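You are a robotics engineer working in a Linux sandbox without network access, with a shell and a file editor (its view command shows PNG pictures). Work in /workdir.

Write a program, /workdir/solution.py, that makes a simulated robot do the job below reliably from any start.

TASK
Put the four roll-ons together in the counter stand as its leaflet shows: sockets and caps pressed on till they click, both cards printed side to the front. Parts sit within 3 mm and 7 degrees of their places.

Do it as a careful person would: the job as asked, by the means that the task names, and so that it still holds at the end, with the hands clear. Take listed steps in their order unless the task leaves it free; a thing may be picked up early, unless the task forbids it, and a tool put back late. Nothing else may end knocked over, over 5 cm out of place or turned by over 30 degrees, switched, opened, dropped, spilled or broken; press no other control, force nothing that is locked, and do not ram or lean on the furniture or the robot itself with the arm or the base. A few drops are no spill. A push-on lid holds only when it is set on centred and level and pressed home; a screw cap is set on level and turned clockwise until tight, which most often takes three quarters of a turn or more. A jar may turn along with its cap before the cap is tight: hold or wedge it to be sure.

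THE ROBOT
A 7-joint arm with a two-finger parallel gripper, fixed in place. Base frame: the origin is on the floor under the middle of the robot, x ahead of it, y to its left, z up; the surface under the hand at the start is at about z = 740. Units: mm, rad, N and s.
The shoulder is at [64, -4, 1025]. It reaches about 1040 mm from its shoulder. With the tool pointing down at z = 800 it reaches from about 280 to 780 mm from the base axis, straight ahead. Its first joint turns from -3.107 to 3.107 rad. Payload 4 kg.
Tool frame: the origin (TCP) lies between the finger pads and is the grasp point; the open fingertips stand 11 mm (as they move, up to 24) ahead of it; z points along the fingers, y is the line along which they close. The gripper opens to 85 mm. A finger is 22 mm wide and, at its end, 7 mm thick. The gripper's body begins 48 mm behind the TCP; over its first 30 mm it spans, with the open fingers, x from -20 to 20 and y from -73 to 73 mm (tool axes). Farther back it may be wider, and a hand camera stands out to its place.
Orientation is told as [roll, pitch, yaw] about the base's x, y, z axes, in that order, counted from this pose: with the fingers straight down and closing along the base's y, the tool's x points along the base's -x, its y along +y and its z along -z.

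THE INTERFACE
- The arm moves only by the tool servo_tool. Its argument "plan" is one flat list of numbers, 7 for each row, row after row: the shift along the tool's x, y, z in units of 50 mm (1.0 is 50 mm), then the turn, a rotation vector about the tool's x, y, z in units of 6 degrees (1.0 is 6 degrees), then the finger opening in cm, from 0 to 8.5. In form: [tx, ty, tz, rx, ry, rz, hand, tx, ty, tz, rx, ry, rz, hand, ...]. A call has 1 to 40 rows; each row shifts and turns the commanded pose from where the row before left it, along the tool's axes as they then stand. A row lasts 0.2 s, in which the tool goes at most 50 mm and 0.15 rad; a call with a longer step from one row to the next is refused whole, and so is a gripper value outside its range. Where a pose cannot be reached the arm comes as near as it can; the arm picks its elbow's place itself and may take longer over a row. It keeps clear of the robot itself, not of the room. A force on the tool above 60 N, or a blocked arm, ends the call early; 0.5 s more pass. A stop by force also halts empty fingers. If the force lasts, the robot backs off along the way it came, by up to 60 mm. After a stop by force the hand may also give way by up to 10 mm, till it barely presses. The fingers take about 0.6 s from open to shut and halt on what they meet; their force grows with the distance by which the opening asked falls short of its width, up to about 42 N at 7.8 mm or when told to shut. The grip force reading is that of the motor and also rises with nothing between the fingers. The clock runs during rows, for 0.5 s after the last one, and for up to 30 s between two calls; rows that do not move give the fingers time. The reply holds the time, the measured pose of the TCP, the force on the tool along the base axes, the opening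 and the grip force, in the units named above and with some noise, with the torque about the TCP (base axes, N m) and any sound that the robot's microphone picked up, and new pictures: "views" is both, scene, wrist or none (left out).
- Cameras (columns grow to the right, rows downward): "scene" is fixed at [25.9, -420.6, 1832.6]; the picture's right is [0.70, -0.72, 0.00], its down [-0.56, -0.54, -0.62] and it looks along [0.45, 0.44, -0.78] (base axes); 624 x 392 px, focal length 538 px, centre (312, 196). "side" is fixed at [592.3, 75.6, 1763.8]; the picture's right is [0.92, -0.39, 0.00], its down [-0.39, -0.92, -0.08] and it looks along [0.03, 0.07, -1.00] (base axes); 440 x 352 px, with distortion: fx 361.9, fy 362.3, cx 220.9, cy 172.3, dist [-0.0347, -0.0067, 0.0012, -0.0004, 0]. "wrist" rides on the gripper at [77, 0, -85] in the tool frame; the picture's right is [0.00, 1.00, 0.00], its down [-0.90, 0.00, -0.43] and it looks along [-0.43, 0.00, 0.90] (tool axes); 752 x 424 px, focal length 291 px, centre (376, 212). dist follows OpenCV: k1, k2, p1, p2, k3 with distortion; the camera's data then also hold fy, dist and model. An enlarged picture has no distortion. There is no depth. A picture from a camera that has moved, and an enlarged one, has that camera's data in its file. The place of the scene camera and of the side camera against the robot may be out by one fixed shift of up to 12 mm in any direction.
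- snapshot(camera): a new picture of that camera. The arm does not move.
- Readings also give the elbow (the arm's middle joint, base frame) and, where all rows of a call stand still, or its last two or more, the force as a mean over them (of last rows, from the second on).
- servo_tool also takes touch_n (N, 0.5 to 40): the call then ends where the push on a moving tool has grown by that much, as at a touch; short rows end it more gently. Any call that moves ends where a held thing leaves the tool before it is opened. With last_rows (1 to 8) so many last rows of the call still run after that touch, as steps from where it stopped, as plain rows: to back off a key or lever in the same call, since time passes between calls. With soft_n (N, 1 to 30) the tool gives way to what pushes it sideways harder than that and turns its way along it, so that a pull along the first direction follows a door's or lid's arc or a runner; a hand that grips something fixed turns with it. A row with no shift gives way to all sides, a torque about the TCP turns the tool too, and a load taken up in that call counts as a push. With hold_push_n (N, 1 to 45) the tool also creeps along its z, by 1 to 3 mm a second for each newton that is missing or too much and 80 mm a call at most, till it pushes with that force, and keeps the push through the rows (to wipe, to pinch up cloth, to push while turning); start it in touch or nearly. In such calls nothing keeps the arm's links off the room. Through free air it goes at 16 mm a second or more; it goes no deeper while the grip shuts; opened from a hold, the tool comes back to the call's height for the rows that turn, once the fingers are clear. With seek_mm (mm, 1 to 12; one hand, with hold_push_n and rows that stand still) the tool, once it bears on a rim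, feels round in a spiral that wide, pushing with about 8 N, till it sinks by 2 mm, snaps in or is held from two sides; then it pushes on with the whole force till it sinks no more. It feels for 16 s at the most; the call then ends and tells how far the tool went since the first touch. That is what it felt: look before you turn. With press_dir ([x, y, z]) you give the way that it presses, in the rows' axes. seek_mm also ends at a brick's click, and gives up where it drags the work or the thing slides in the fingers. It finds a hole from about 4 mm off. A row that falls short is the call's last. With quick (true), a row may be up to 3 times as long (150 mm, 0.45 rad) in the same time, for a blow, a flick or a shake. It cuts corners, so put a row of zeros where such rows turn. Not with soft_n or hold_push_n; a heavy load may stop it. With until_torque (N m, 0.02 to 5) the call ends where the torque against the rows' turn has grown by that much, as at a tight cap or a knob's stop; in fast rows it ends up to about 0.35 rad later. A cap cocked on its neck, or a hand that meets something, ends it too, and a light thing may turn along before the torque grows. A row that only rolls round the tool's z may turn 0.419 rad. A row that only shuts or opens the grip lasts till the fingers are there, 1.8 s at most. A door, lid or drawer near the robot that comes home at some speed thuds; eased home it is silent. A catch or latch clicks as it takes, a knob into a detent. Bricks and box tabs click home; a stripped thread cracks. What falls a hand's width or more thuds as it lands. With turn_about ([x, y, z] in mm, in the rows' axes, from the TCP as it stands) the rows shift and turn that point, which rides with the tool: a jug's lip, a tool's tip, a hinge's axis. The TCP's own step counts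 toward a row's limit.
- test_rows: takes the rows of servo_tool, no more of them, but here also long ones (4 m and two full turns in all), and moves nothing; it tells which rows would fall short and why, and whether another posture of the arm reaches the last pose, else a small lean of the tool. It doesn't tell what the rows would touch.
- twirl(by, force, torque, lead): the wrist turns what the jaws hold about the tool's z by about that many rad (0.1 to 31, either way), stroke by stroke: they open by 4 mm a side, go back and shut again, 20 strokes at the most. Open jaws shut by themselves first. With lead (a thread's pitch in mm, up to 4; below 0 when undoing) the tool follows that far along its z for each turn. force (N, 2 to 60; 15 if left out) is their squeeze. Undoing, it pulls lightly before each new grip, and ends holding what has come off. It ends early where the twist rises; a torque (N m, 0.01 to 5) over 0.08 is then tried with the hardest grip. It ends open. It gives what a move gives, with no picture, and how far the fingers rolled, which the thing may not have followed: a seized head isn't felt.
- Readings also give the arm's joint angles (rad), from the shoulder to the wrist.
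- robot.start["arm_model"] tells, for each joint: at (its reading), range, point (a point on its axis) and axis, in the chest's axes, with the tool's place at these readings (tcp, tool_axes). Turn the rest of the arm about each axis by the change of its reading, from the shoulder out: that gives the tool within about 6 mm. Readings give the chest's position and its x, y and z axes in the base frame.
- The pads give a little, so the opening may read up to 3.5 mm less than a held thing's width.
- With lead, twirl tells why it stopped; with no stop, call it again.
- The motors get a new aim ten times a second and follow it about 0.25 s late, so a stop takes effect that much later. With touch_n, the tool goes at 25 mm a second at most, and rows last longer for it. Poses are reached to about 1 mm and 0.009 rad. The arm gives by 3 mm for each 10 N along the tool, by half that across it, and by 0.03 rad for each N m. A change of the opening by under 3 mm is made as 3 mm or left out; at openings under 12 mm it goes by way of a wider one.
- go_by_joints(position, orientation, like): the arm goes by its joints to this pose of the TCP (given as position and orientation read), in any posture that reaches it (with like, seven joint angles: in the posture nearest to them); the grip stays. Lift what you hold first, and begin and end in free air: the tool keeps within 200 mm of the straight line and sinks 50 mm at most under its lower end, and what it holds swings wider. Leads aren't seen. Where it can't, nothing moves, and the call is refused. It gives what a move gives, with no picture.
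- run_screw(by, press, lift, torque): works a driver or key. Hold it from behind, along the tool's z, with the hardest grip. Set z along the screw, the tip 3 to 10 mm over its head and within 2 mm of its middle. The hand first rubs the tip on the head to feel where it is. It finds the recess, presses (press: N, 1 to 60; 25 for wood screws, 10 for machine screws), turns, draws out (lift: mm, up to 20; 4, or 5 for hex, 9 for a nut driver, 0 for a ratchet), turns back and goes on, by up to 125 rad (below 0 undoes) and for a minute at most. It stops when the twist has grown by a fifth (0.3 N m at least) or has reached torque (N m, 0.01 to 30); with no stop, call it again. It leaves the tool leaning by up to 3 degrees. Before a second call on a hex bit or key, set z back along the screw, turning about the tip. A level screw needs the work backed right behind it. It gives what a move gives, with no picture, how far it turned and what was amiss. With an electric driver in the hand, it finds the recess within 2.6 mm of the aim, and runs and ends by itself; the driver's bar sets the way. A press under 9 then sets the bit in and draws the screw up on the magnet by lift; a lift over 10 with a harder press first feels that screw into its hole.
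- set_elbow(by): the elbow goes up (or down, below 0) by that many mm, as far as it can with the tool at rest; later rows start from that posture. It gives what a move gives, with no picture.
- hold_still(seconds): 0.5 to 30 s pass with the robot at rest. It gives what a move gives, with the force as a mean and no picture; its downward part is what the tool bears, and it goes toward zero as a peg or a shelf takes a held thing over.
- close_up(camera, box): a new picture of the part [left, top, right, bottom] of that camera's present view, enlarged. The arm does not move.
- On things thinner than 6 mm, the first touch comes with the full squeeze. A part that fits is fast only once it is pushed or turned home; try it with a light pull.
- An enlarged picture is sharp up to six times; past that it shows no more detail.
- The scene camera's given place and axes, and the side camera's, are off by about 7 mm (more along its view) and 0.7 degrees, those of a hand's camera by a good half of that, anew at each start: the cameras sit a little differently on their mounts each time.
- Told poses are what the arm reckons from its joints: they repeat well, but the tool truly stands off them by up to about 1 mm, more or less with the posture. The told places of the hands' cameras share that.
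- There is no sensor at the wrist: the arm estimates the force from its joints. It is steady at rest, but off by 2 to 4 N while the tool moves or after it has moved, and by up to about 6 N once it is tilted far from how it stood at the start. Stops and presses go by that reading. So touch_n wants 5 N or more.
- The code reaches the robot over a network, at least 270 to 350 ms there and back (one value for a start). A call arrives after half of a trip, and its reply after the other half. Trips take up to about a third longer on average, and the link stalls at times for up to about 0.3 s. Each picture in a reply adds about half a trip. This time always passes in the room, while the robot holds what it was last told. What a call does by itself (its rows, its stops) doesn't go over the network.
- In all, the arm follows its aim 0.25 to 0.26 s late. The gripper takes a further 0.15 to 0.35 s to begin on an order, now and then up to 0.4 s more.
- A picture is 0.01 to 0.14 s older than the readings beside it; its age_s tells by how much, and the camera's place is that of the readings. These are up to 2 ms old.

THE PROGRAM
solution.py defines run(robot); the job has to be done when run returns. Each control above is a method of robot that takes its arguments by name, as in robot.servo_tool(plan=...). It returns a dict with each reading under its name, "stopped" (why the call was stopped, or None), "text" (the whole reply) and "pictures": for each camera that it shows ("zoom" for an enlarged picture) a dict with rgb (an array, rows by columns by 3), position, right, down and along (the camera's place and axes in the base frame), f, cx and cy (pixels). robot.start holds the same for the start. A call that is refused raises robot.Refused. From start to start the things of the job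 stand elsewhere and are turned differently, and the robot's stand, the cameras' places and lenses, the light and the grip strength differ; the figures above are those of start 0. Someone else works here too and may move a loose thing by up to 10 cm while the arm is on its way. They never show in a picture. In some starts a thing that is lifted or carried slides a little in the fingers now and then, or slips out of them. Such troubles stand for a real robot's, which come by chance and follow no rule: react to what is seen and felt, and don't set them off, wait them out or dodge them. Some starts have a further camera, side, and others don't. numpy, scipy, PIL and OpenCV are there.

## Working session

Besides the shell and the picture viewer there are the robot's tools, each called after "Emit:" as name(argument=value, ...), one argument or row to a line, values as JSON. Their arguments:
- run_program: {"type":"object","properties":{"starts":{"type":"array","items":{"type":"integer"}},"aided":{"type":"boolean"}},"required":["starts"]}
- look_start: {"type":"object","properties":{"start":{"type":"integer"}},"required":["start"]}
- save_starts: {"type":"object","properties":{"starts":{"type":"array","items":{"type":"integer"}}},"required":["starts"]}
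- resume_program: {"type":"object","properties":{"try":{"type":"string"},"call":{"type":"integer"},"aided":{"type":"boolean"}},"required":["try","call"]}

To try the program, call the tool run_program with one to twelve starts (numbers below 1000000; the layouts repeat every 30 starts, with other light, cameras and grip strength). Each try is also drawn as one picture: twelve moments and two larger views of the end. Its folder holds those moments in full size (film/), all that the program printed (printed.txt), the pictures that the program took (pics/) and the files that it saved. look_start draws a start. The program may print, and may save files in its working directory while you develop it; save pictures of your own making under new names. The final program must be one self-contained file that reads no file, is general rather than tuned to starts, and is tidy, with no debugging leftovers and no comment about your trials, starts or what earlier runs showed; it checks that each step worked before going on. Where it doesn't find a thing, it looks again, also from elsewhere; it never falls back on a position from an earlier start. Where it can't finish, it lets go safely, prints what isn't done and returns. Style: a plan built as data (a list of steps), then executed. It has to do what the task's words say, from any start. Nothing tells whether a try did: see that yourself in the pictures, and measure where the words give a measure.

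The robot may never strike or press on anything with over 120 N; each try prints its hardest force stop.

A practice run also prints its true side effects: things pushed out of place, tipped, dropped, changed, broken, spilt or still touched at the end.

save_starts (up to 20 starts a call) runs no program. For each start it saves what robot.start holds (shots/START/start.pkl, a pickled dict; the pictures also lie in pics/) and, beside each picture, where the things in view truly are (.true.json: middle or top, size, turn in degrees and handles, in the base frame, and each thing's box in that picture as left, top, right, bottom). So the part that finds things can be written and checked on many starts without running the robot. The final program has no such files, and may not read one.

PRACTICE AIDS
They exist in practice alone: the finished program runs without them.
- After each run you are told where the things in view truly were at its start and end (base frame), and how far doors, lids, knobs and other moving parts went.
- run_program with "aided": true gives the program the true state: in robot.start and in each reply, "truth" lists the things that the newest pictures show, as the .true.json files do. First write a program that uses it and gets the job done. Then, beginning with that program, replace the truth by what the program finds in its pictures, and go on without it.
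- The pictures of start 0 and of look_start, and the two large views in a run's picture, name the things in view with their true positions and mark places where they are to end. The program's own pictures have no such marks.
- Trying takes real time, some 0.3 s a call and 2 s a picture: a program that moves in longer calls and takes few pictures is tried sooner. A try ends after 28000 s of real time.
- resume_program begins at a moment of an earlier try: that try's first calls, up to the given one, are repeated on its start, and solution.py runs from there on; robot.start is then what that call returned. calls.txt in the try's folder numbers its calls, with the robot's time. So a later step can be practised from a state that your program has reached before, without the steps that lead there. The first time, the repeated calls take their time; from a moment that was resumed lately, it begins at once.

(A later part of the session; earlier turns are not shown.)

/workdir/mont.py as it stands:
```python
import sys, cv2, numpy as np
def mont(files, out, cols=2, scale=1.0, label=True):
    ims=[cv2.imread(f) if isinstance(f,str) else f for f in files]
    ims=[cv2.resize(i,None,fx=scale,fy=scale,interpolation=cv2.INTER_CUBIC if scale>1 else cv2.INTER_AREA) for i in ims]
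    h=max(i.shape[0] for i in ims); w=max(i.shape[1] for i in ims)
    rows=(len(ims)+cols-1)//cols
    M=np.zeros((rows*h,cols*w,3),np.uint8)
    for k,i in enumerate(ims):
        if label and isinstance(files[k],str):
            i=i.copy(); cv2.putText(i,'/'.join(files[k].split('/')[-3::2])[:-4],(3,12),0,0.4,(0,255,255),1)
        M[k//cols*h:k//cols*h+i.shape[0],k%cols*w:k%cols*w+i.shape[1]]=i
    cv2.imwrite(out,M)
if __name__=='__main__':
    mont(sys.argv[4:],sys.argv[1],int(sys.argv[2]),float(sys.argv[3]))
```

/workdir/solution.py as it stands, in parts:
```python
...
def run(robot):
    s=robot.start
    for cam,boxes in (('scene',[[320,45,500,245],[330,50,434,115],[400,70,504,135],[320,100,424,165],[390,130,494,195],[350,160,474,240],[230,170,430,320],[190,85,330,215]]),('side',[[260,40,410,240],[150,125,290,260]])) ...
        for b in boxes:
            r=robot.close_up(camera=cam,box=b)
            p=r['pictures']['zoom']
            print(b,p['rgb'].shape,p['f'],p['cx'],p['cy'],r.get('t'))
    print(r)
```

View /workdir/v/a.png

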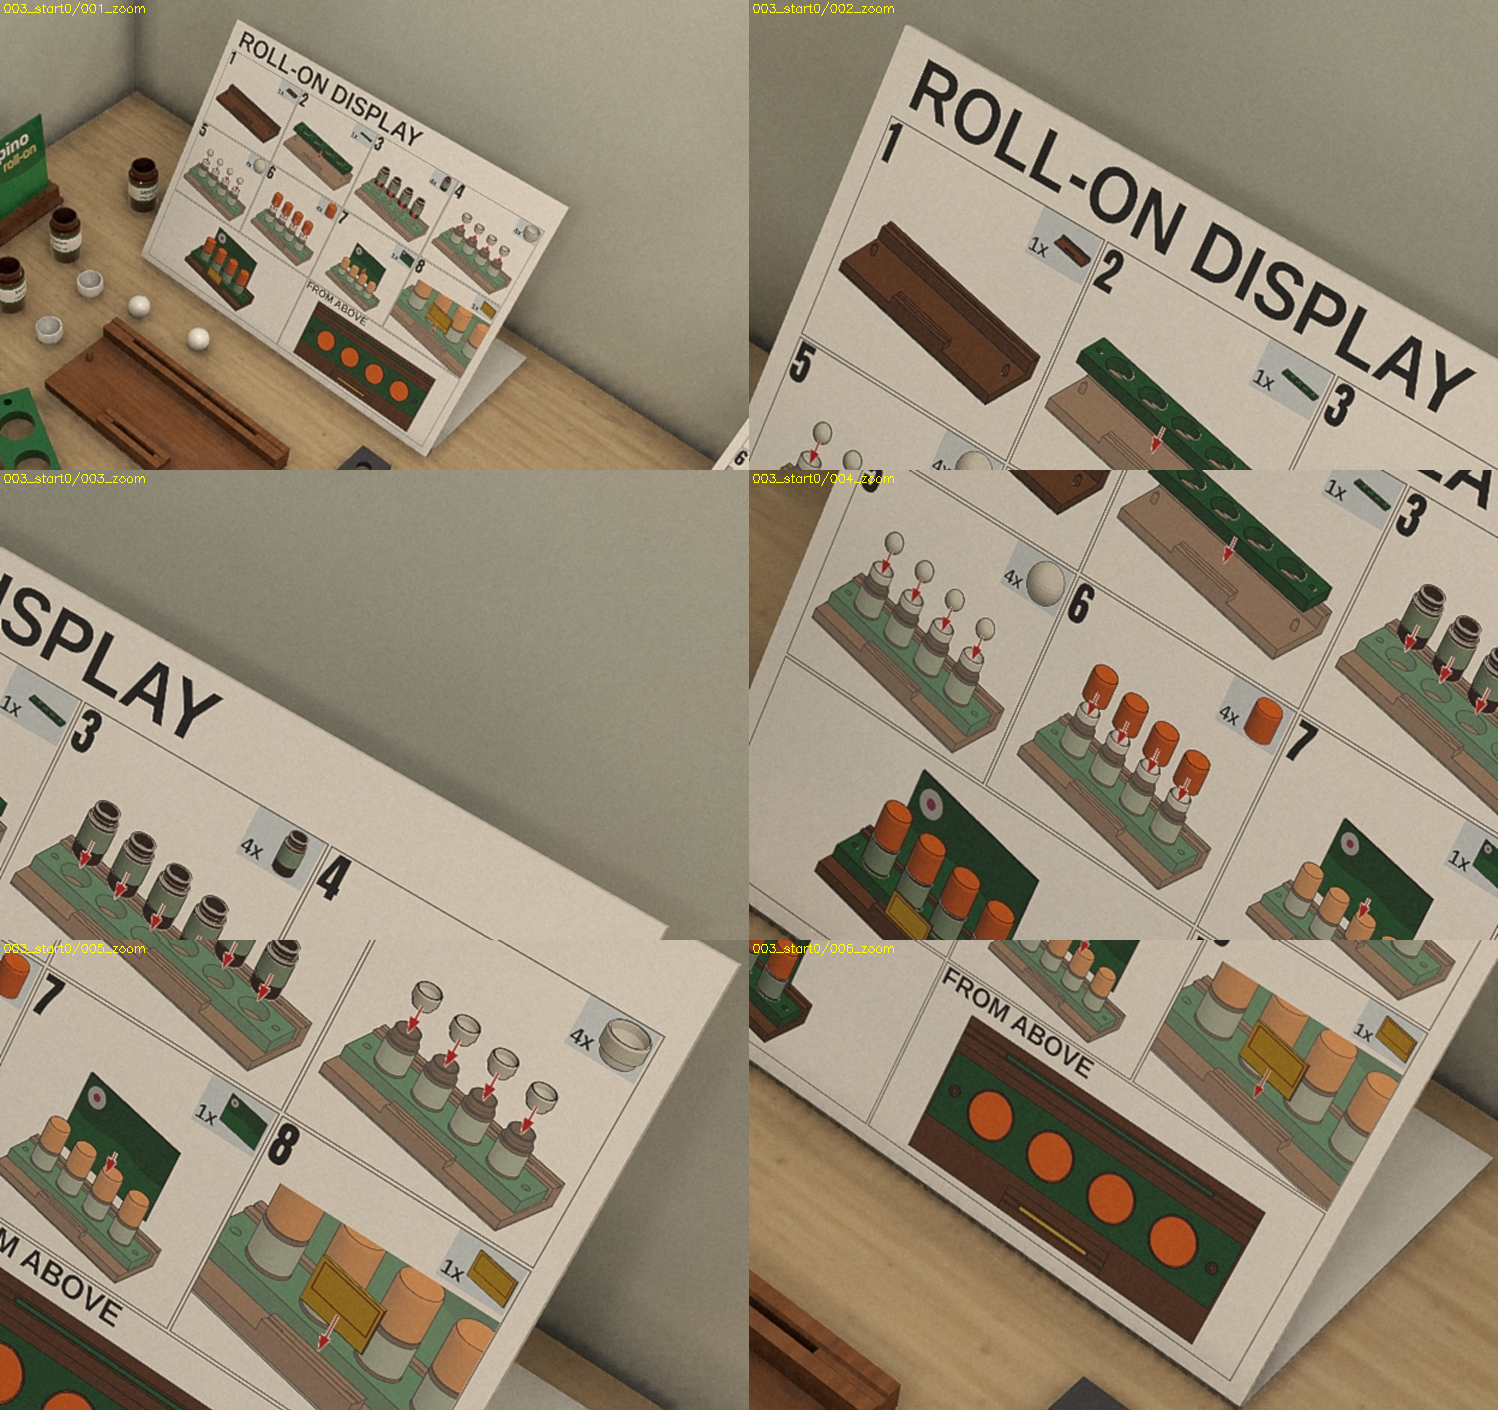

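View /workdir/v/b.png

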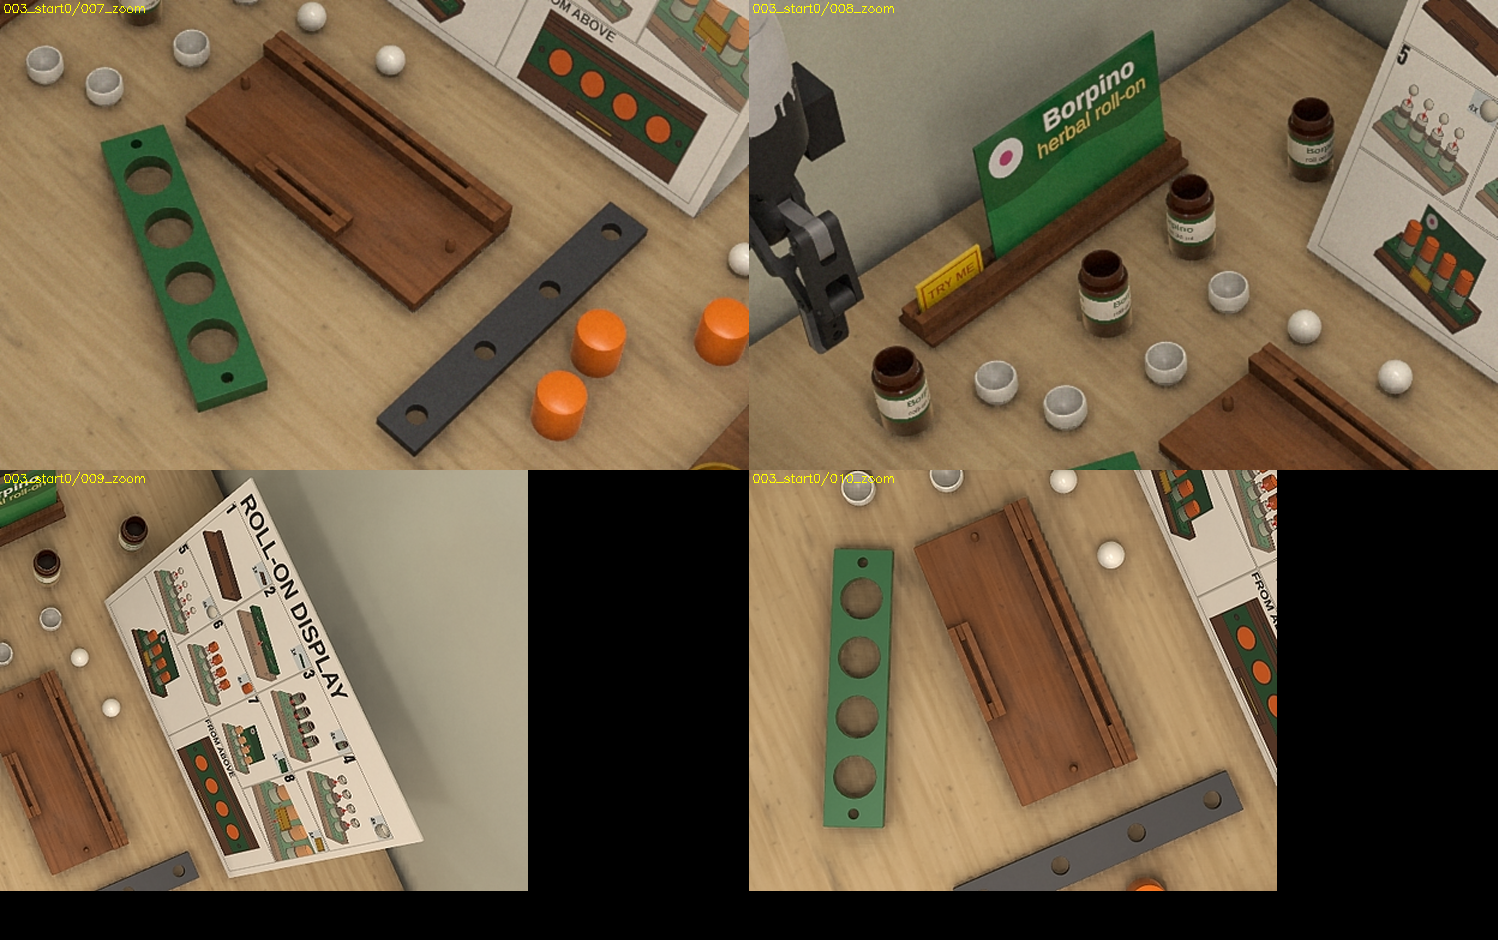

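```bash
cd /workdir; python3 mont.py v/a.png 3 1 $(for i in $(seq 0 11); do echo shots/$i/pics/000_scene.png; done); python3 mont.py v/b.png 3 1 $(for i in $(seq 12 23); do echo shots/$i/pics/000_scene.png; done); python3 mont.py v/c.png 3 1 $(for i in $(seq 24 35); do echo shots/$i/pics/000_scene.png; done)
cat > /tmp/a.py <<'E'
import pickle, json, glob
for i in range(32):
    s=pickle.load(open(f'shots/{i}/start.pkl','rb'))
    T={}
    for f in glob.glob(f'shots/{i}/pics/*.true.json'):
        for t in json.load(open(f))['things']:
            T[(t['name'],tuple(t['centre']))]=t
    print(i,s['position'],s['orientation'],list(s['pictures']), s['chest position'], s['pictures']['wrist']['f'], s['pictures']['wrist']['rgb'].shape, s['pictures']['scene']['position'])
    by={}
    for (n,c),t in sorted(T.items()):
        by.setdefault(n.split()[-1],[]).append((int(c[0]),int(c[1]))+((int(c[2]),int(t['yaw'])) if n.split()[-1] in('stand','plate','card','ticket') else ()))
    print('   ',' '.join(f'{k}:{v}'.replace(' ','') for k,v in by.items() if k in('stand','plate','card','ticket')), {k:len(v) for k,v in by.items() if k not in('stand','plate','card','ticket')})
E
python3 /tmp/a.py
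```

```text
0 [337.8, 293.0, 1050.7] [0.0, 0.003, 0.0] ['scene', 'wrist', 'side'] [0.1, 0.1, 1024.9] 291.3 (424, 752, 3) [  25.9 -420.6 1832.6]
    card:[(678,467,810,2)] plate:[(464,150,748,65)] stand:[(615,120,756,-90)] ticket:[(544,460,768,2)] {'bottle': 4, 'cap': 2, 'socket': 2, 'ball': 4}
1 [227.9, 399.4, 1046.2] [0.0, 0.0, 0.0] ['scene', 'wrist', 'side'] [-0.0, -0.0, 1024.8] 291.3 (424, 752, 3) [  66.7 -468.6 1531.8]
    card:[(596,438,810,-3)] plate:[(366,21,748,35)] stand:[(583,68,756,-92)] ticket:[(462,444,768,-3)] {'bottle': 4, 'cap': 2, 'socket': 2, 'ball': 4}
2 [458.2, -39.4, 1050.2] [0.0, 0.0, 0.0] ['scene', 'wrist', 'side'] [0.0, -0.2, 1024.8] 291.3 (424, 752, 3) [ 212.3 -582.4 1501.5]
    card:[(604,379,810,-1)] plate:[(374,-32,748,-8)] stand:[(610,39,756,-88)] ticket:[(470,379,768,-1)] {'bottle': 4, 'cap': 2, 'socket': 2, 'ball': 4}
3 [455.5, -61.9, 1034.1] [0.0, 0.0, 0.0] ['scene', 'wrist', 'side'] [-0.1, -0.0, 1025.0] 291.3 (424, 752, 3) [ 343.2 -742.2 1475. ]
    card:[(653,301,810,1)] plate:[(370,-50,748,-31)] stand:[(602,-13,756,-93)] ticket:[(519,296,768,1)] {'bottle': 4, 'cap': 2, 'socket': 2, 'ball': 4}
4 [252.1, 384.6, 1050.7] [0.0, 0.0, 0.0] ['scene', 'wrist', 'side'] [0.0, 0.1, 1024.7] 291.3 (424, 752, 3) [ -35.4 -477.  1401.5]
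    card:[(738,454,810,-1)] plate:[(377,129,748,166)] stand:[(615,70,756,-90)] ticket:[(604,454,768,-1)] {'bottle': 4, 'cap': 2, 'socket': 2, 'ball': 4}
5 [445.5, 115.2, 1014.6] [0.0, -0.002, 0.0] ['scene', 'wrist', 'side'] [0.0, -0.1, 1025.0] 291.3 (424, 752, 3) [ 146.4 -835.8 1751.5]
    card:[(694,273,810,-10)] plate:[(367,8,748,58)] stand:[(615,-30,756,-90)] ticket:[(562,294,768,-10)] {'bottle': 4, 'cap': 2, 'socket': 2, 'ball': 4}
6 [212.9, 381.7, 1060.5] [0.0, 0.0, 0.0] ['scene', 'wrist', 'side'] [0.1, -0.1, 1024.7] 291.3 (424, 752, 3) [ 301.7 -283.7 1682.7]
    card:[(654,549,810,-2)] plate:[(512,203,748,-88)] stand:[(654,170,756,-80)] ticket:[(520,552,768,-2)] {'bottle': 4, 'cap': 2, 'socket': 2, 'ball': 4}
7 [311.3, 281.8, 1089.8] [0.0, 0.0, 0.002] ['scene', 'wrist', 'side'] [0.0, -0.2, 1024.8] 291.3 (424, 752, 3) [ 232.5 -398.6 1674.5]
    card:[(743,432,810,-7)] plate:[(495,70,748,-90)] stand:[(600,45,756,-92)] ticket:[(609,446,768,-7)] {'bottle': 4, 'cap': 2, 'socket': 2, 'ball': 4}
8 [429.9, 163.8, 1020.8] [0.0, 0.0, 0.002] ['scene', 'wrist', 'side'] [0.2, -0.0, 1024.9] 291.3 (424, 752, 3) [ 174.7 -502.8 1406.3]
    card:[(606,525,810,-2)] plate:[(425,71,748,91)] stand:[(615,170,756,-90)] ticket:[(472,528,768,-2)] {'bottle': 4, 'cap': 2, 'socket': 2, 'ball': 4}
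9 [471.0, 30.2, 1009.4] [0.0, 0.0, -0.002] ['scene', 'wrist', 'side'] [-0.1, 0.2, 1024.9] 291.3 (424, 752, 3) [ 869.1 -766.9 1726.6]
    card:[(643,406,810,2)] plate:[(502,78,748,87)] stand:[(615,71,756,-89)] ticket:[(510,398,768,2)] {'bottle': 4, 'cap': 2, 'socket': 2, 'ball': 4}
10 [189.3, 325.0, 993.0] [0.0, 0.0, 0.0] ['scene', 'wrist', 'side'] [0.1, -0.1, 1024.6] 291.3 (424, 752, 3) [ -32.  -404.6 1600. ]
    card:[(616,343,810,8)] plate:[(488,21,748,-88)] stand:[(608,21,756,-85)] ticket:[(483,323,768,8)] {'bottle': 4, 'cap': 2, 'socket': 2, 'ball': 4}
11 [349.8, 298.3, 1003.6] [0.002, 0.002, -0.003] ['scene', 'wrist', 'side'] [0.0, 0.1, 1024.8] 291.3 (424, 752, 3) [  86.5 -421.  1525.6]
    card:[(726,300,810,-13)] plate:[(372,26,748,-163)] stand:[(609,-55,756,-91)] ticket:[(595,328,768,-13)] {'bottle': 4, 'cap': 2, 'socket': 2, 'ball': 4}
12 [488.0, -237.9, 1008.2] [0.0, 0.0, 0.002] ['scene', 'wrist', 'side'] [0.2, 0.0, 1024.8] 291.3 (424, 752, 3) [ 804.5 -483.4 1699.5]
    card:[(719,336,810,7)] plate:[(356,-78,748,-12)] stand:[(611,-24,756,-89)] ticket:[(586,317,768,7)] {'bottle': 4, 'cap': 2, 'socket': 2, 'ball': 4}
13 [486.2, 242.9, 1042.2] [0.0, 0.0, 0.0] ['scene', 'wrist', 'side'] [-0.1, 0.0, 1024.8] 291.3 (424, 752, 3) [  33.9 -585.5 1488.9]
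    card:[(708,366,810,0)] plate:[(412,26,748,20)] stand:[(621,8,756,-90)] ticket:[(574,363,768,0)] {'bottle': 4, 'cap': 2, 'socket': 2, 'ball': 4}
14 [345.5, 301.6, 1052.2] [0.0, 0.0, 0.0] ['scene', 'wrist', 'side'] [0.2, 0.2, 1024.8] 291.3 (424, 752, 3) [  10.9 -398.7 1905.1]
    card:[(762,459,810,6)] plate:[(420,20,748,-107)] stand:[(673,104,756,-85)] ticket:[(628,443,768,6)] {'bottle': 4, 'cap': 2, 'socket': 2, 'ball': 4}
15 [494.4, 134.6, 1029.0] [-0.002, 0.0, 0.0] ['scene', 'wrist', 'side'] [0.0, -0.1, 1024.6] 291.3 (424, 752, 3) [ 136.3 -613.7 1463.6]
    card:[(753,324,810,-1)] plate:[(401,-9,748,-39)] stand:[(615,-30,756,-90)] ticket:[(619,323,768,-1)] {'bottle': 4, 'cap': 2, 'socket': 2, 'ball': 4}
16 [450.8, 91.2, 1091.4] [0.002, 0.002, 0.0] ['scene', 'wrist', 'side'] [-0.1, -0.1, 1024.8] 291.3 (424, 752, 3) [ 118.4 -533.7 1454.6]
    card:[(677,493,810,6)] plate:[(507,106,748,-94)] stand:[(657,105,756,-86)] ticket:[(544,478,768,6)] {'bottle': 4, 'cap': 2, 'socket': 2, 'ball': 4}
17 [219.8, 403.6, 1033.7] [0.0, 0.0, 0.0] ['scene', 'wrist', 'side'] [0.0, 0.0, 1024.7] 291.3 (424, 752, 3) [ 308.3 -606.7 1393.9]
    card:[(650,510,810,-2)] plate:[(409,418,748,0)] stand:[(601,151,756,-88)] ticket:[(516,511,768,-2)] {'bottle': 4, 'cap': 2, 'socket': 2, 'ball': 4}
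18 [482.9, 11.9, 1037.0] [0.0, 0.0, 0.0] ['scene', 'wrist', 'side'] [-0.1, -0.1, 1024.7] 291.3 (424, 752, 3) [ 715.1 -448.3 1634.9]
    card:[(733,420,810,-2)] plate:[(331,175,748,-71)] stand:[(625,96,756,-88)] ticket:[(599,421,768,-2)] {'bottle': 4, 'cap': 2, 'socket': 2, 'ball': 4}
19 [464.7, -282.9, 1046.7] [-0.002, -0.002, 0.0] ['scene', 'wrist', 'side'] [0.1, -0.2, 1024.8] 291.3 (424, 752, 3) [ -211.  -1299.   1717.4]
    card:[(673,319,810,-10)] plate:[(418,-23,748,-24)] stand:[(615,-30,756,-90)] ticket:[(540,340,768,-10)] {'bottle': 4, 'cap': 2, 'socket': 2, 'ball': 4}
20 [517.2, -166.7, 1005.4] [0.0, 0.0, 0.002] ['scene', 'wrist', 'side'] [-0.1, 0.2, 1024.8] 291.3 (424, 752, 3) [ 713.5 -565.  1635.5]
    card:[(653,379,810,-3)] plate:[(492,31,748,-90)] stand:[(610,47,756,-96)] ticket:[(519,383,768,-3)] {'bottle': 4, 'cap': 2, 'socket': 2, 'ball': 4}
21 [452.0, -82.8, 1071.6] [0.002, 0.0, 0.002] ['scene', 'wrist', 'side'] [-0.1, 0.0, 1024.7] 291.3 (424, 752, 3) [ 866.4 -295.8 1598.5]
    card:[(609,528,810,-4)] plate:[(481,180,748,-88)] stand:[(611,171,756,89)] ticket:[(475,534,768,-4)] {'bottle': 4, 'cap': 2, 'socket': 2, 'ball': 4}
22 [483.3, 66.4, 1032.5] [0.0, 0.0, 0.0] ['scene', 'wrist', 'side'] [-0.0, 0.0, 1024.9] 291.3 (424, 752, 3) [ 221.8 -440.5 1537.2]
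    card:[(648,418,810,0)] plate:[(339,-5,748,-69)] stand:[(615,70,756,-90)] ticket:[(514,415,768,0)] {'bottle': 4, 'cap': 2, 'socket': 2, 'ball': 4}
23 [306.8, 297.1, 1068.5] [0.0, -0.002, 0.002] ['scene', 'wrist', 'side'] [-0.0, 0.2, 1024.8] 291.3 (424, 752, 3) [ 108.6 -655.4 1431.2]
    card:[(657,419,810,8)] plate:[(370,48,748,-93)] stand:[(606,67,756,-86)] ticket:[(524,399,768,8)] {'bottle': 4, 'cap': 2, 'socket': 2, 'ball': 4}
24 [254.9, 382.4, 1066.1] [0.0, 0.0, 0.0] ['scene', 'wrist', 'side'] [0.1, -0.0, 1024.9] 291.3 (424, 752, 3) [ -96.5 -741.8 1640.6]
    card:[(608,443,810,7)] plate:[(391,73,748,119)] stand:[(606,75,756,-94)] ticket:[(475,424,768,7)] {'bottle': 4, 'cap': 2, 'socket': 2, 'ball': 4}
25 [445.0, -113.4, 1068.4] [0.002, 0.002, 0.0] ['scene', 'wrist', 'side'] [0.0, -0.1, 1024.9] 291.3 (424, 752, 3) [ 334.4 -694.  1402.6]
    card:[(739,411,810,-6)] plate:[(551,88,748,-91)] stand:[(673,87,756,-87)] ticket:[(605,423,768,-6)] {'bottle': 4, 'cap': 2, 'socket': 2, 'ball': 4}
26 [318.9, 331.5, 1048.4] [0.0, 0.0, 0.002] ['scene', 'wrist', 'side'] [-0.0, 0.0, 1024.6] 291.3 (424, 752, 3) [ 225.5 -402.7 1592.6]
    card:[(634,435,810,3)] plate:[(414,114,748,-173)] stand:[(626,67,756,-88)] ticket:[(500,425,768,3)] {'bottle': 4, 'cap': 2, 'socket': 2, 'ball': 4}
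27 [171.7, 334.7, 1091.0] [0.0, 0.0, 0.0] ['scene', 'wrist', 'side'] [0.0, -0.1, 1024.7] 291.3 (424, 752, 3) [-144.7 -649.6 1659.7]
    card:[(653,422,810,-5)] plate:[(397,193,748,0)] stand:[(609,67,756,-94)] ticket:[(519,432,768,-5)] {'bottle': 4, 'cap': 2, 'socket': 2, 'ball': 4}
28 [231.6, 362.2, 1067.0] [0.0, 0.0, 0.0] ['scene', 'wrist', 'side'] [0.1, 0.1, 1024.7] 291.3 (424, 752, 3) [ -45.8 -460.2 1343. ]
    card:[(638,443,810,0)] plate:[(368,-95,748,-80)] stand:[(590,85,756,-99)] ticket:[(504,440,768,0)] {'bottle': 4, 'cap': 2, 'socket': 2, 'ball': 4}
29 [391.8, 236.4, 1065.4] [0.0, 0.0, 0.002] ['scene', 'wrist', 'side'] [0.0, 0.1, 1024.6] 291.3 (424, 752, 3) [  36.5 -462.8 1496.4]
    card:[(601,372,810,2)] plate:[(481,47,748,-86)] stand:[(611,17,756,-91)] ticket:[(468,365,768,2)] {'bottle': 4, 'cap': 2, 'socket': 2, 'ball': 4}
30 [458.9, 34.0, 1065.2] [0.002, -0.002, 0.001] ['scene', 'wrist', 'side'] [0.0, -0.1, 1024.8] 291.3 (424, 752, 3) [ 176.  -474.  1360.7]
    card:[(678,467,810,2)] plate:[(464,150,748,65)] stand:[(615,120,756,-90)] ticket:[(544,460,768,2)] {'bottle': 4, 'cap': 2, 'socket': 2, 'ball': 4}
31 [410.0, 176.5, 999.0] [0.0, 0.0, 0.0] ['scene', 'wrist', 'side'] [0.0, -0.0, 1024.7] 291.3 (424, 752, 3) [ -48.  -843.1 1607.8]
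    card:[(596,439,810,-3)] plate:[(366,21,748,35)] stand:[(583,68,756,-92)] ticket:[(462,444,768,-3)] {'bottle': 4, 'cap': 2, 'socket': 2, 'ball': 4}
```

View /workdir/v/a.png

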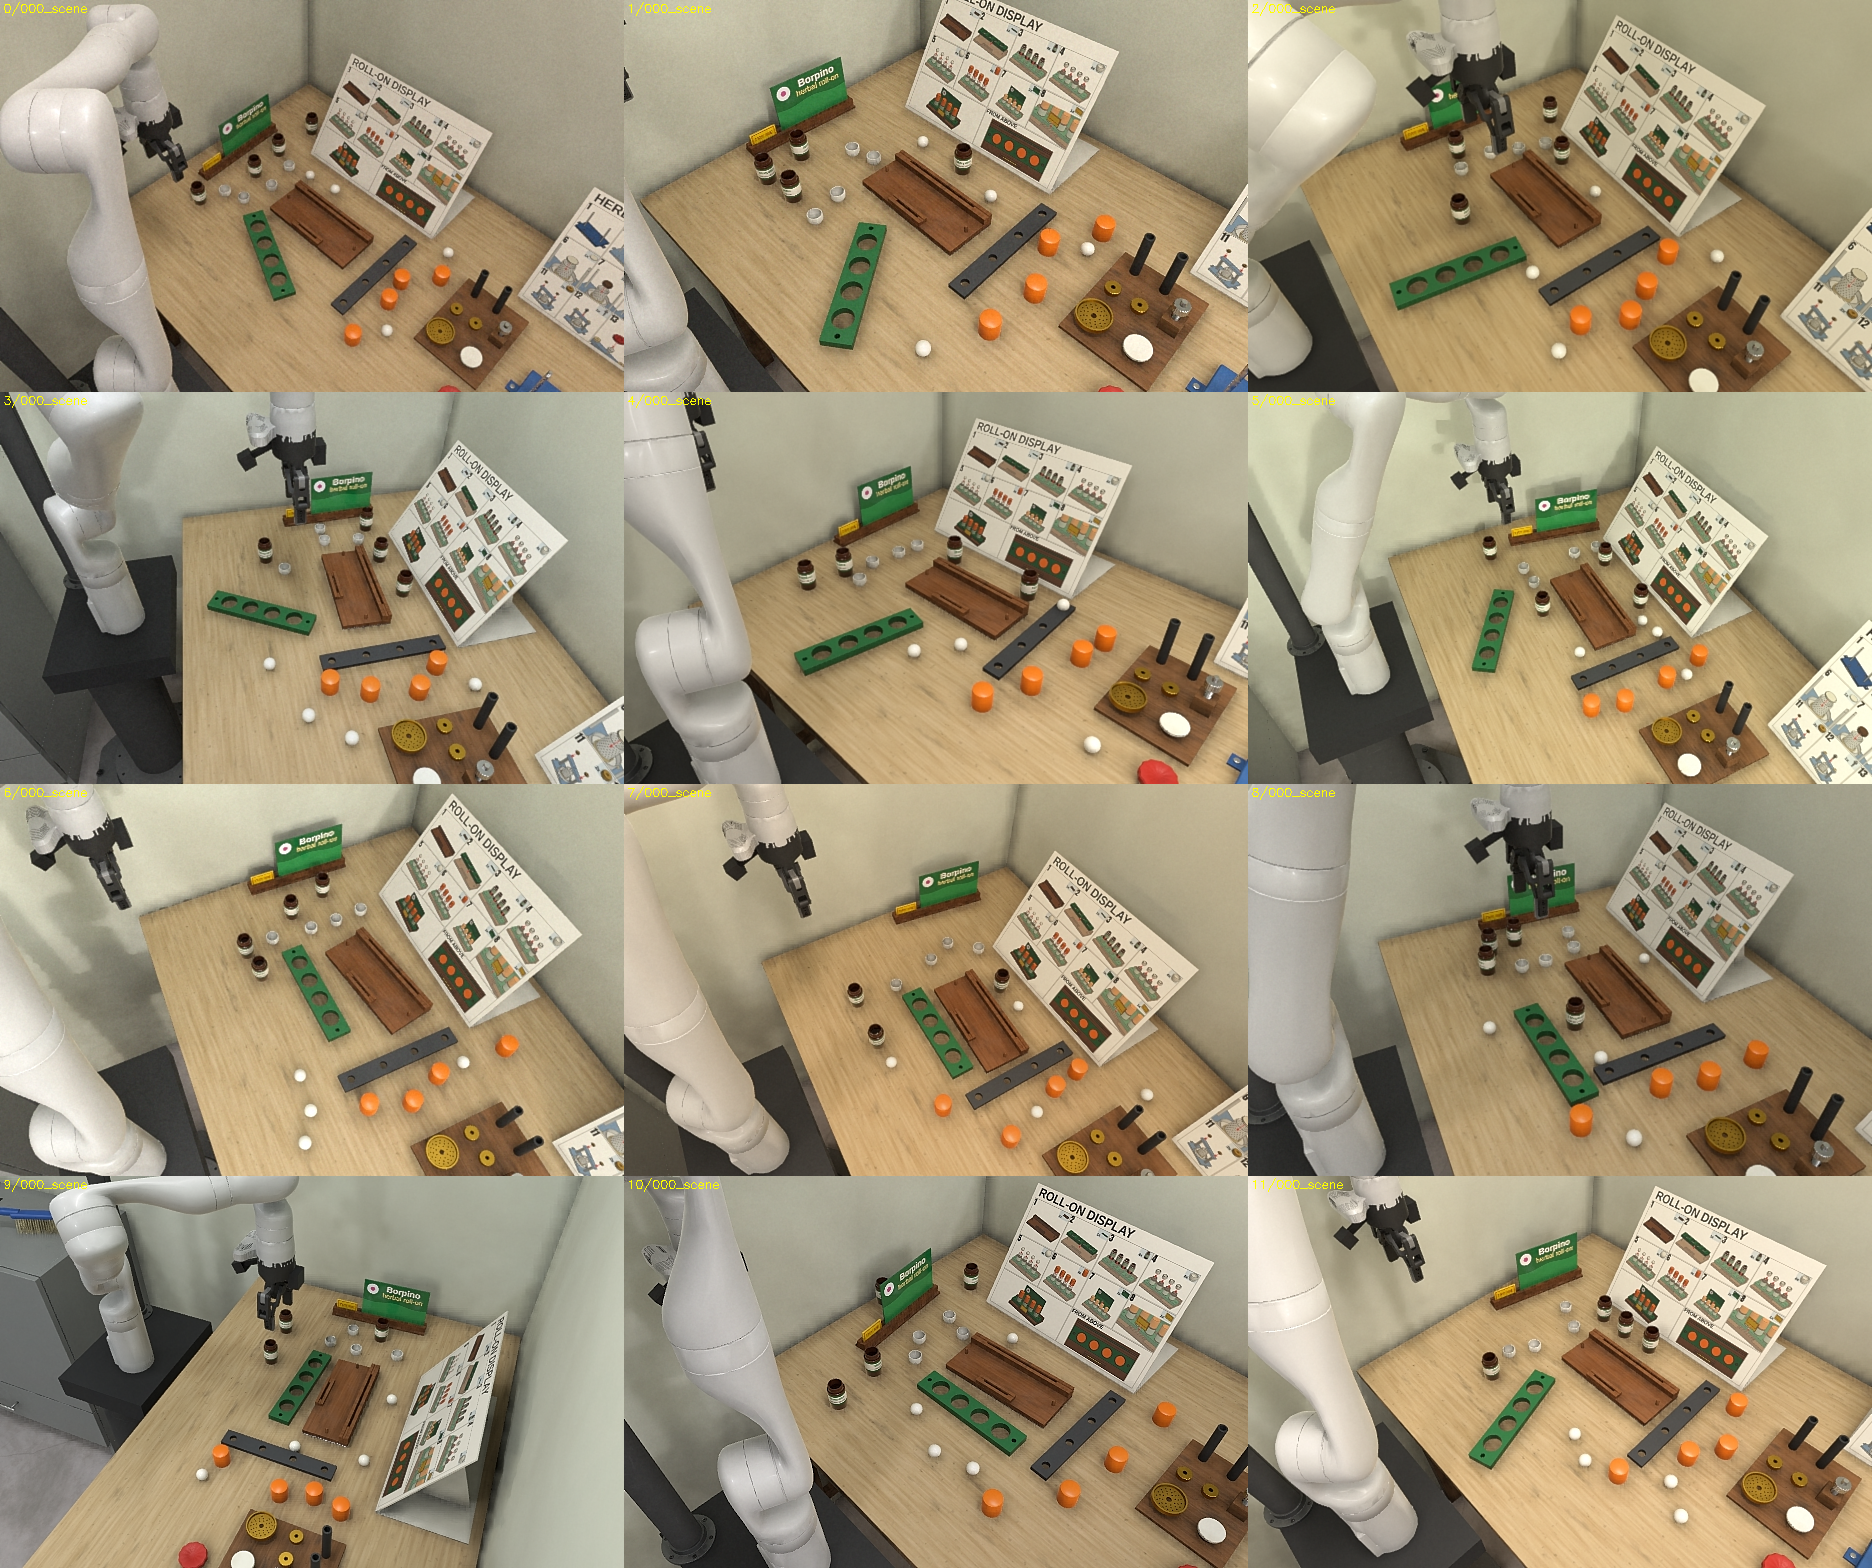

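View /workdir/v/b.png

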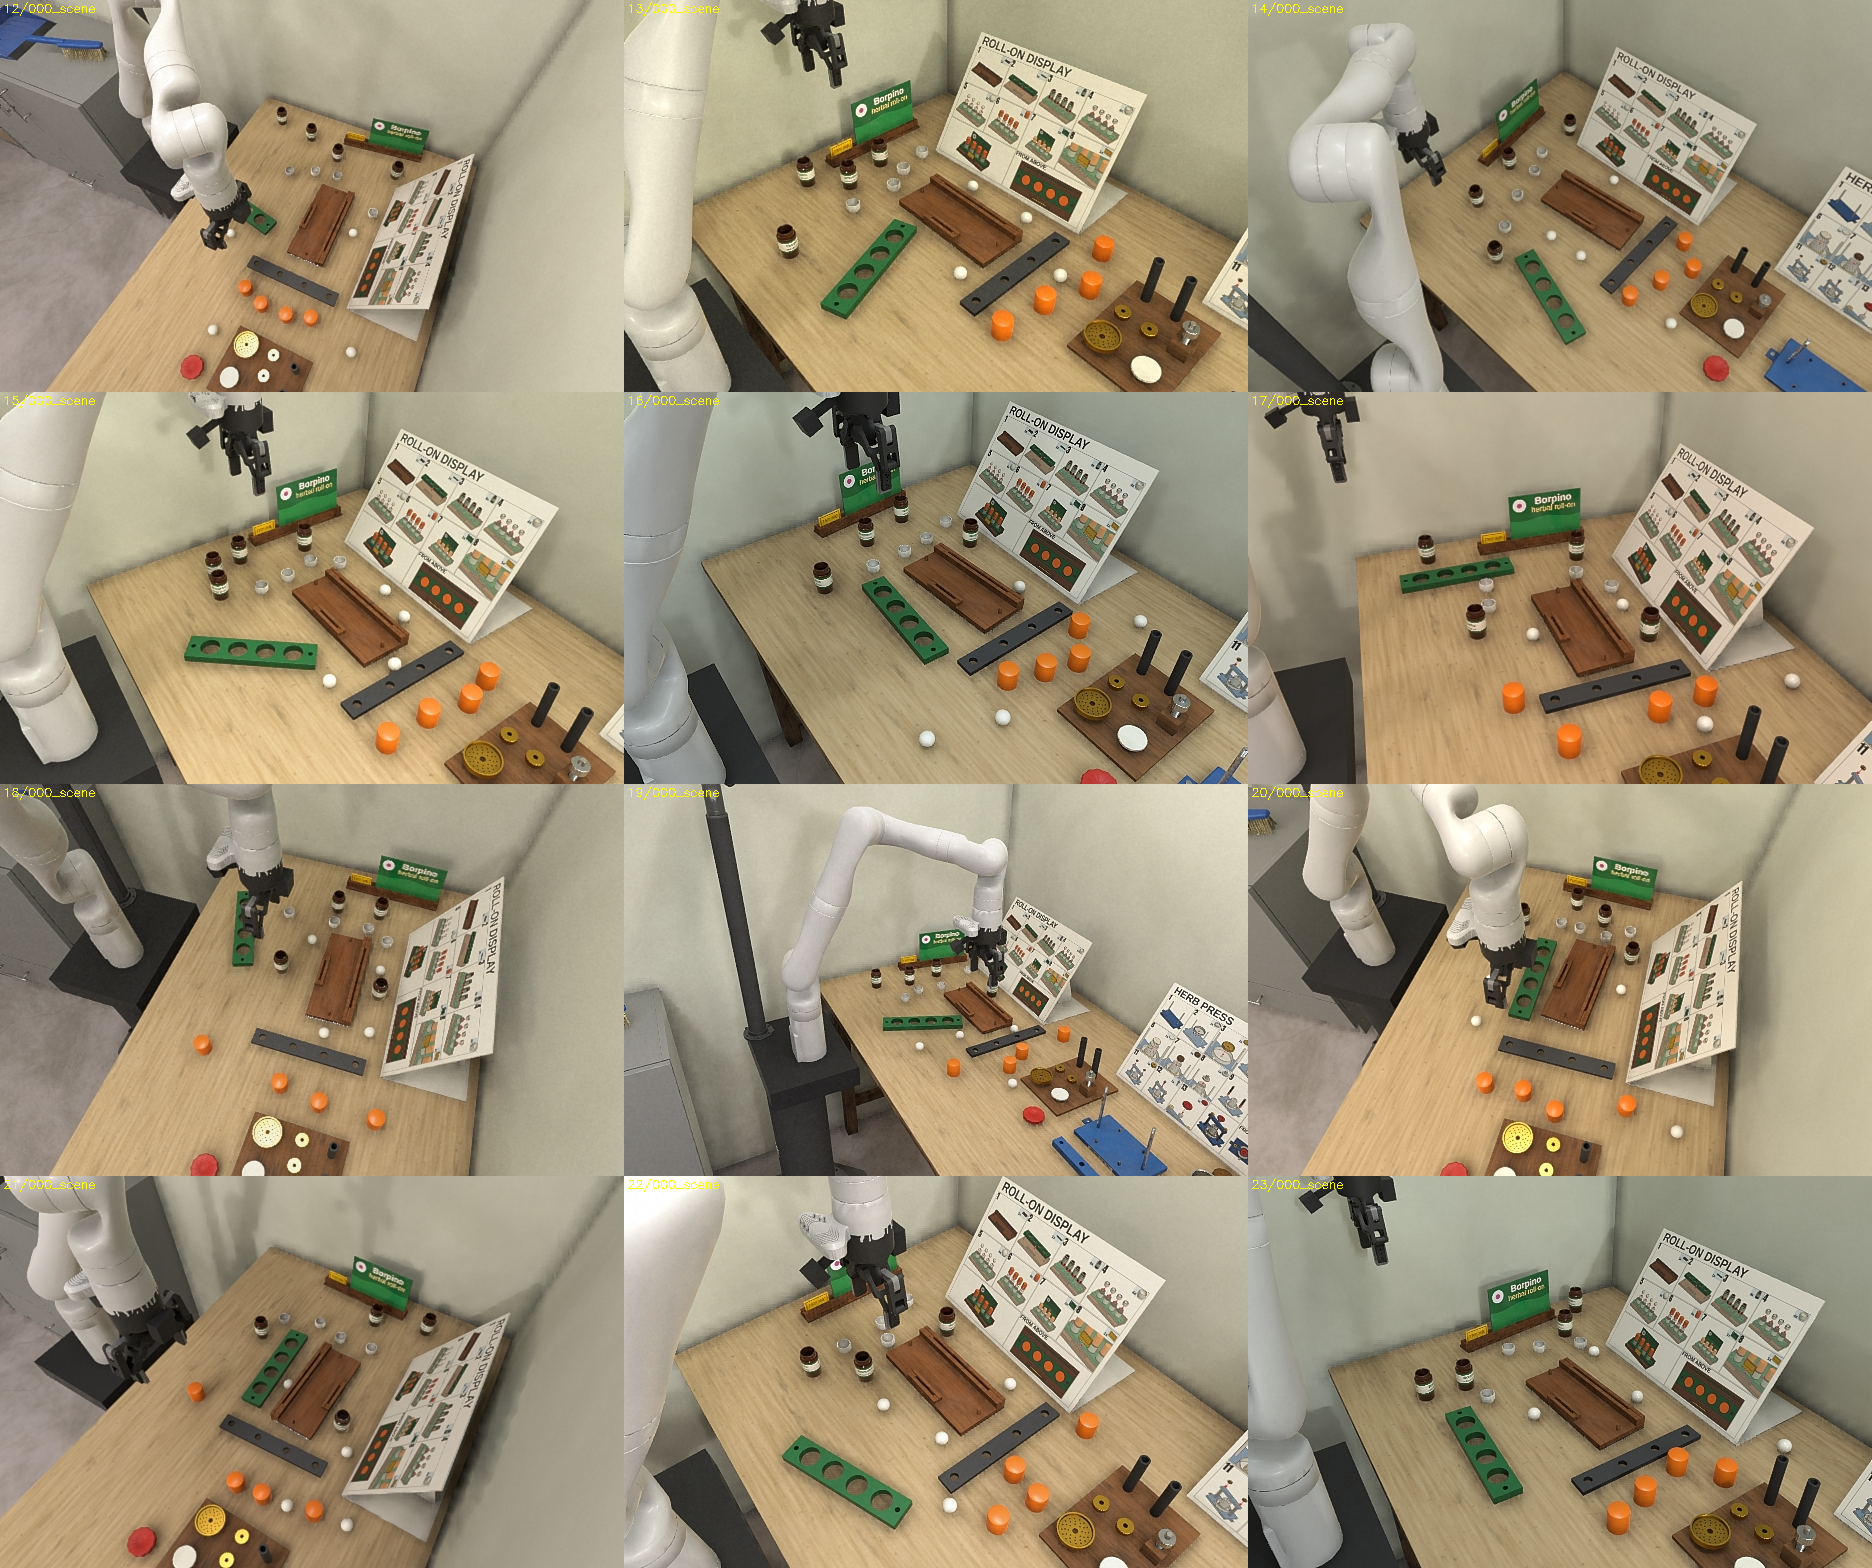

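```bash
cd /workdir; cat > /tmp/a.py <<'E'
import pickle, json, glob, numpy as np
by={}
for i in range(30):
    T={}
    for f in glob.glob(f'shots/{i}/pics/*.true.json'):
        for t in json.load(open(f))['things']:
            T[(t['name'],tuple(t['centre']))]=t
    for (n,c),t in sorted(T.items()):
        by.setdefault(n.split()[-1],[]).append((c[0],c[1],np.hypot(c[0]-62,c[1]),i,c[2],t['tilt']))
for k,v in by.items():
    v=np.array(v); print(k,len(v),'x',v[:,0].min(),v[:,0].max(),'y',v[:,1].min(),v[:,1].max(),'r',v[:,2].min().round(),v[:,2].max().round(),'z',np.unique(v[:,4]),'tilt',np.unique(v[:,5]))
    print('   far:',[(int(a[3]),int(a[0]),int(a[1]),int(a[2])) for a in v[np.argsort(-v[:,2])[:8]]], 'n>715',(v[:,2]>715).sum())
print([i for i in range(40) if 'side' not in pickle.load(open(f'shots/{i}/start.pkl','rb'))['pictures']])
E
python3 /tmp/a.py; python3 mont.py v/a.png 4 1 $(for i in 3 4 8 9 10 12 17 18 21 24 27 28; do echo shots/$i/pics/000_side.png; done)
```

```text
bottle 120 x 308.0 934.0 y -73.0 513.0 r 303.0 914.0 z [772.] tilt [0.]
   far: [(7, 934, 275, 914), (21, 776, 496, 869), (0, 844, 378, 868), (23, 821, 420, 867), (14, 851, 340, 859), (29, 800, 365, 823), (24, 781, 401, 823), (27, 787, 321, 792)] n>715 23
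card 30 x 596.0 762.0 y 273.0 549.0 r 652.0 837.0 z [810.] tilt [2.]
   far: [(14, 762, 459, 837), (4, 738, 454, 814), (6, 654, 549, 807), (7, 743, 432, 806), (25, 739, 411, 791), (18, 733, 420, 791), (16, 677, 493, 788), (17, 650, 510, 778)] n>715 20
plate 30 x 331.0 551.0 y -95.0 418.0 r 277.0 543.0 z [748.] tilt [0.]
   far: [(17, 409, 418, 543), (25, 551, 88, 496), (6, 512, 203, 493), (16, 507, 106, 457), (21, 481, 180, 456), (9, 502, 78, 446), (7, 495, 70, 438), (20, 492, 31, 431)] n>715 0
cap 60 x 357.0 633.0 y -334.0 8.0 r 295.0 601.0 z [760.] tilt [0.]
   far: [(15, 579, -307, 601), (12, 566, -317, 595), (16, 633, -165, 594), (2, 571, -292, 586), (14, 624, -156, 583), (19, 539, -334, 582), (5, 547, -315, 578), (3, 549, -309, 576)] n>715 0
socket 60 x 406.0 665.0 y 84.0 378.0 r 388.0 663.0 z [750.] tilt [0.]
   far: [(29, 665, 275, 662), (25, 604, 332, 635), (16, 630, 281, 633), (26, 613, 313, 633), (6, 576, 367, 631), (23, 571, 327, 604), (27, 578, 300, 596), (4, 566, 318, 595)] n>715 0
ball 120 x 335.0 893.0 y -425.0 253.0 r 277.0 873.0 z [752. 759.] tilt [ 0. 34. 36. 42. 49. 55. 62. 63.]
   far: [(20, 893, -268, 873), (17, 893, -117, 839), (16, 875, -189, 834), (12, 826, -324, 829), (24, 858, -218, 825), (23, 850, -244, 824), (7, 815, -296, 809), (2, 796, -288, 788)] n>715 17
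stand 30 x 583.0 673.0 y -55.0 171.0 r 525.0 620.0 z [756.] tilt [0.]
   far: [(14, 673, 104, 619), (25, 673, 87, 617), (6, 654, 170, 615), (16, 657, 105, 604), (8, 615, 170, 578), (21, 611, 171, 575), (18, 625, 96, 571), (26, 626, 67, 567)] n>715 0
ticket 30 x 462.0 628.0 y 294.0 552.0 r 531.0 719.0 z [768.] tilt [0.]
   far: [(14, 628, 443, 718), (6, 520, 552, 717), (4, 604, 454, 707), (7, 609, 446, 705), (25, 605, 423, 688), (17, 516, 511, 683), (18, 599, 421, 682), (16, 544, 478, 678)] n>715 2
[]
```

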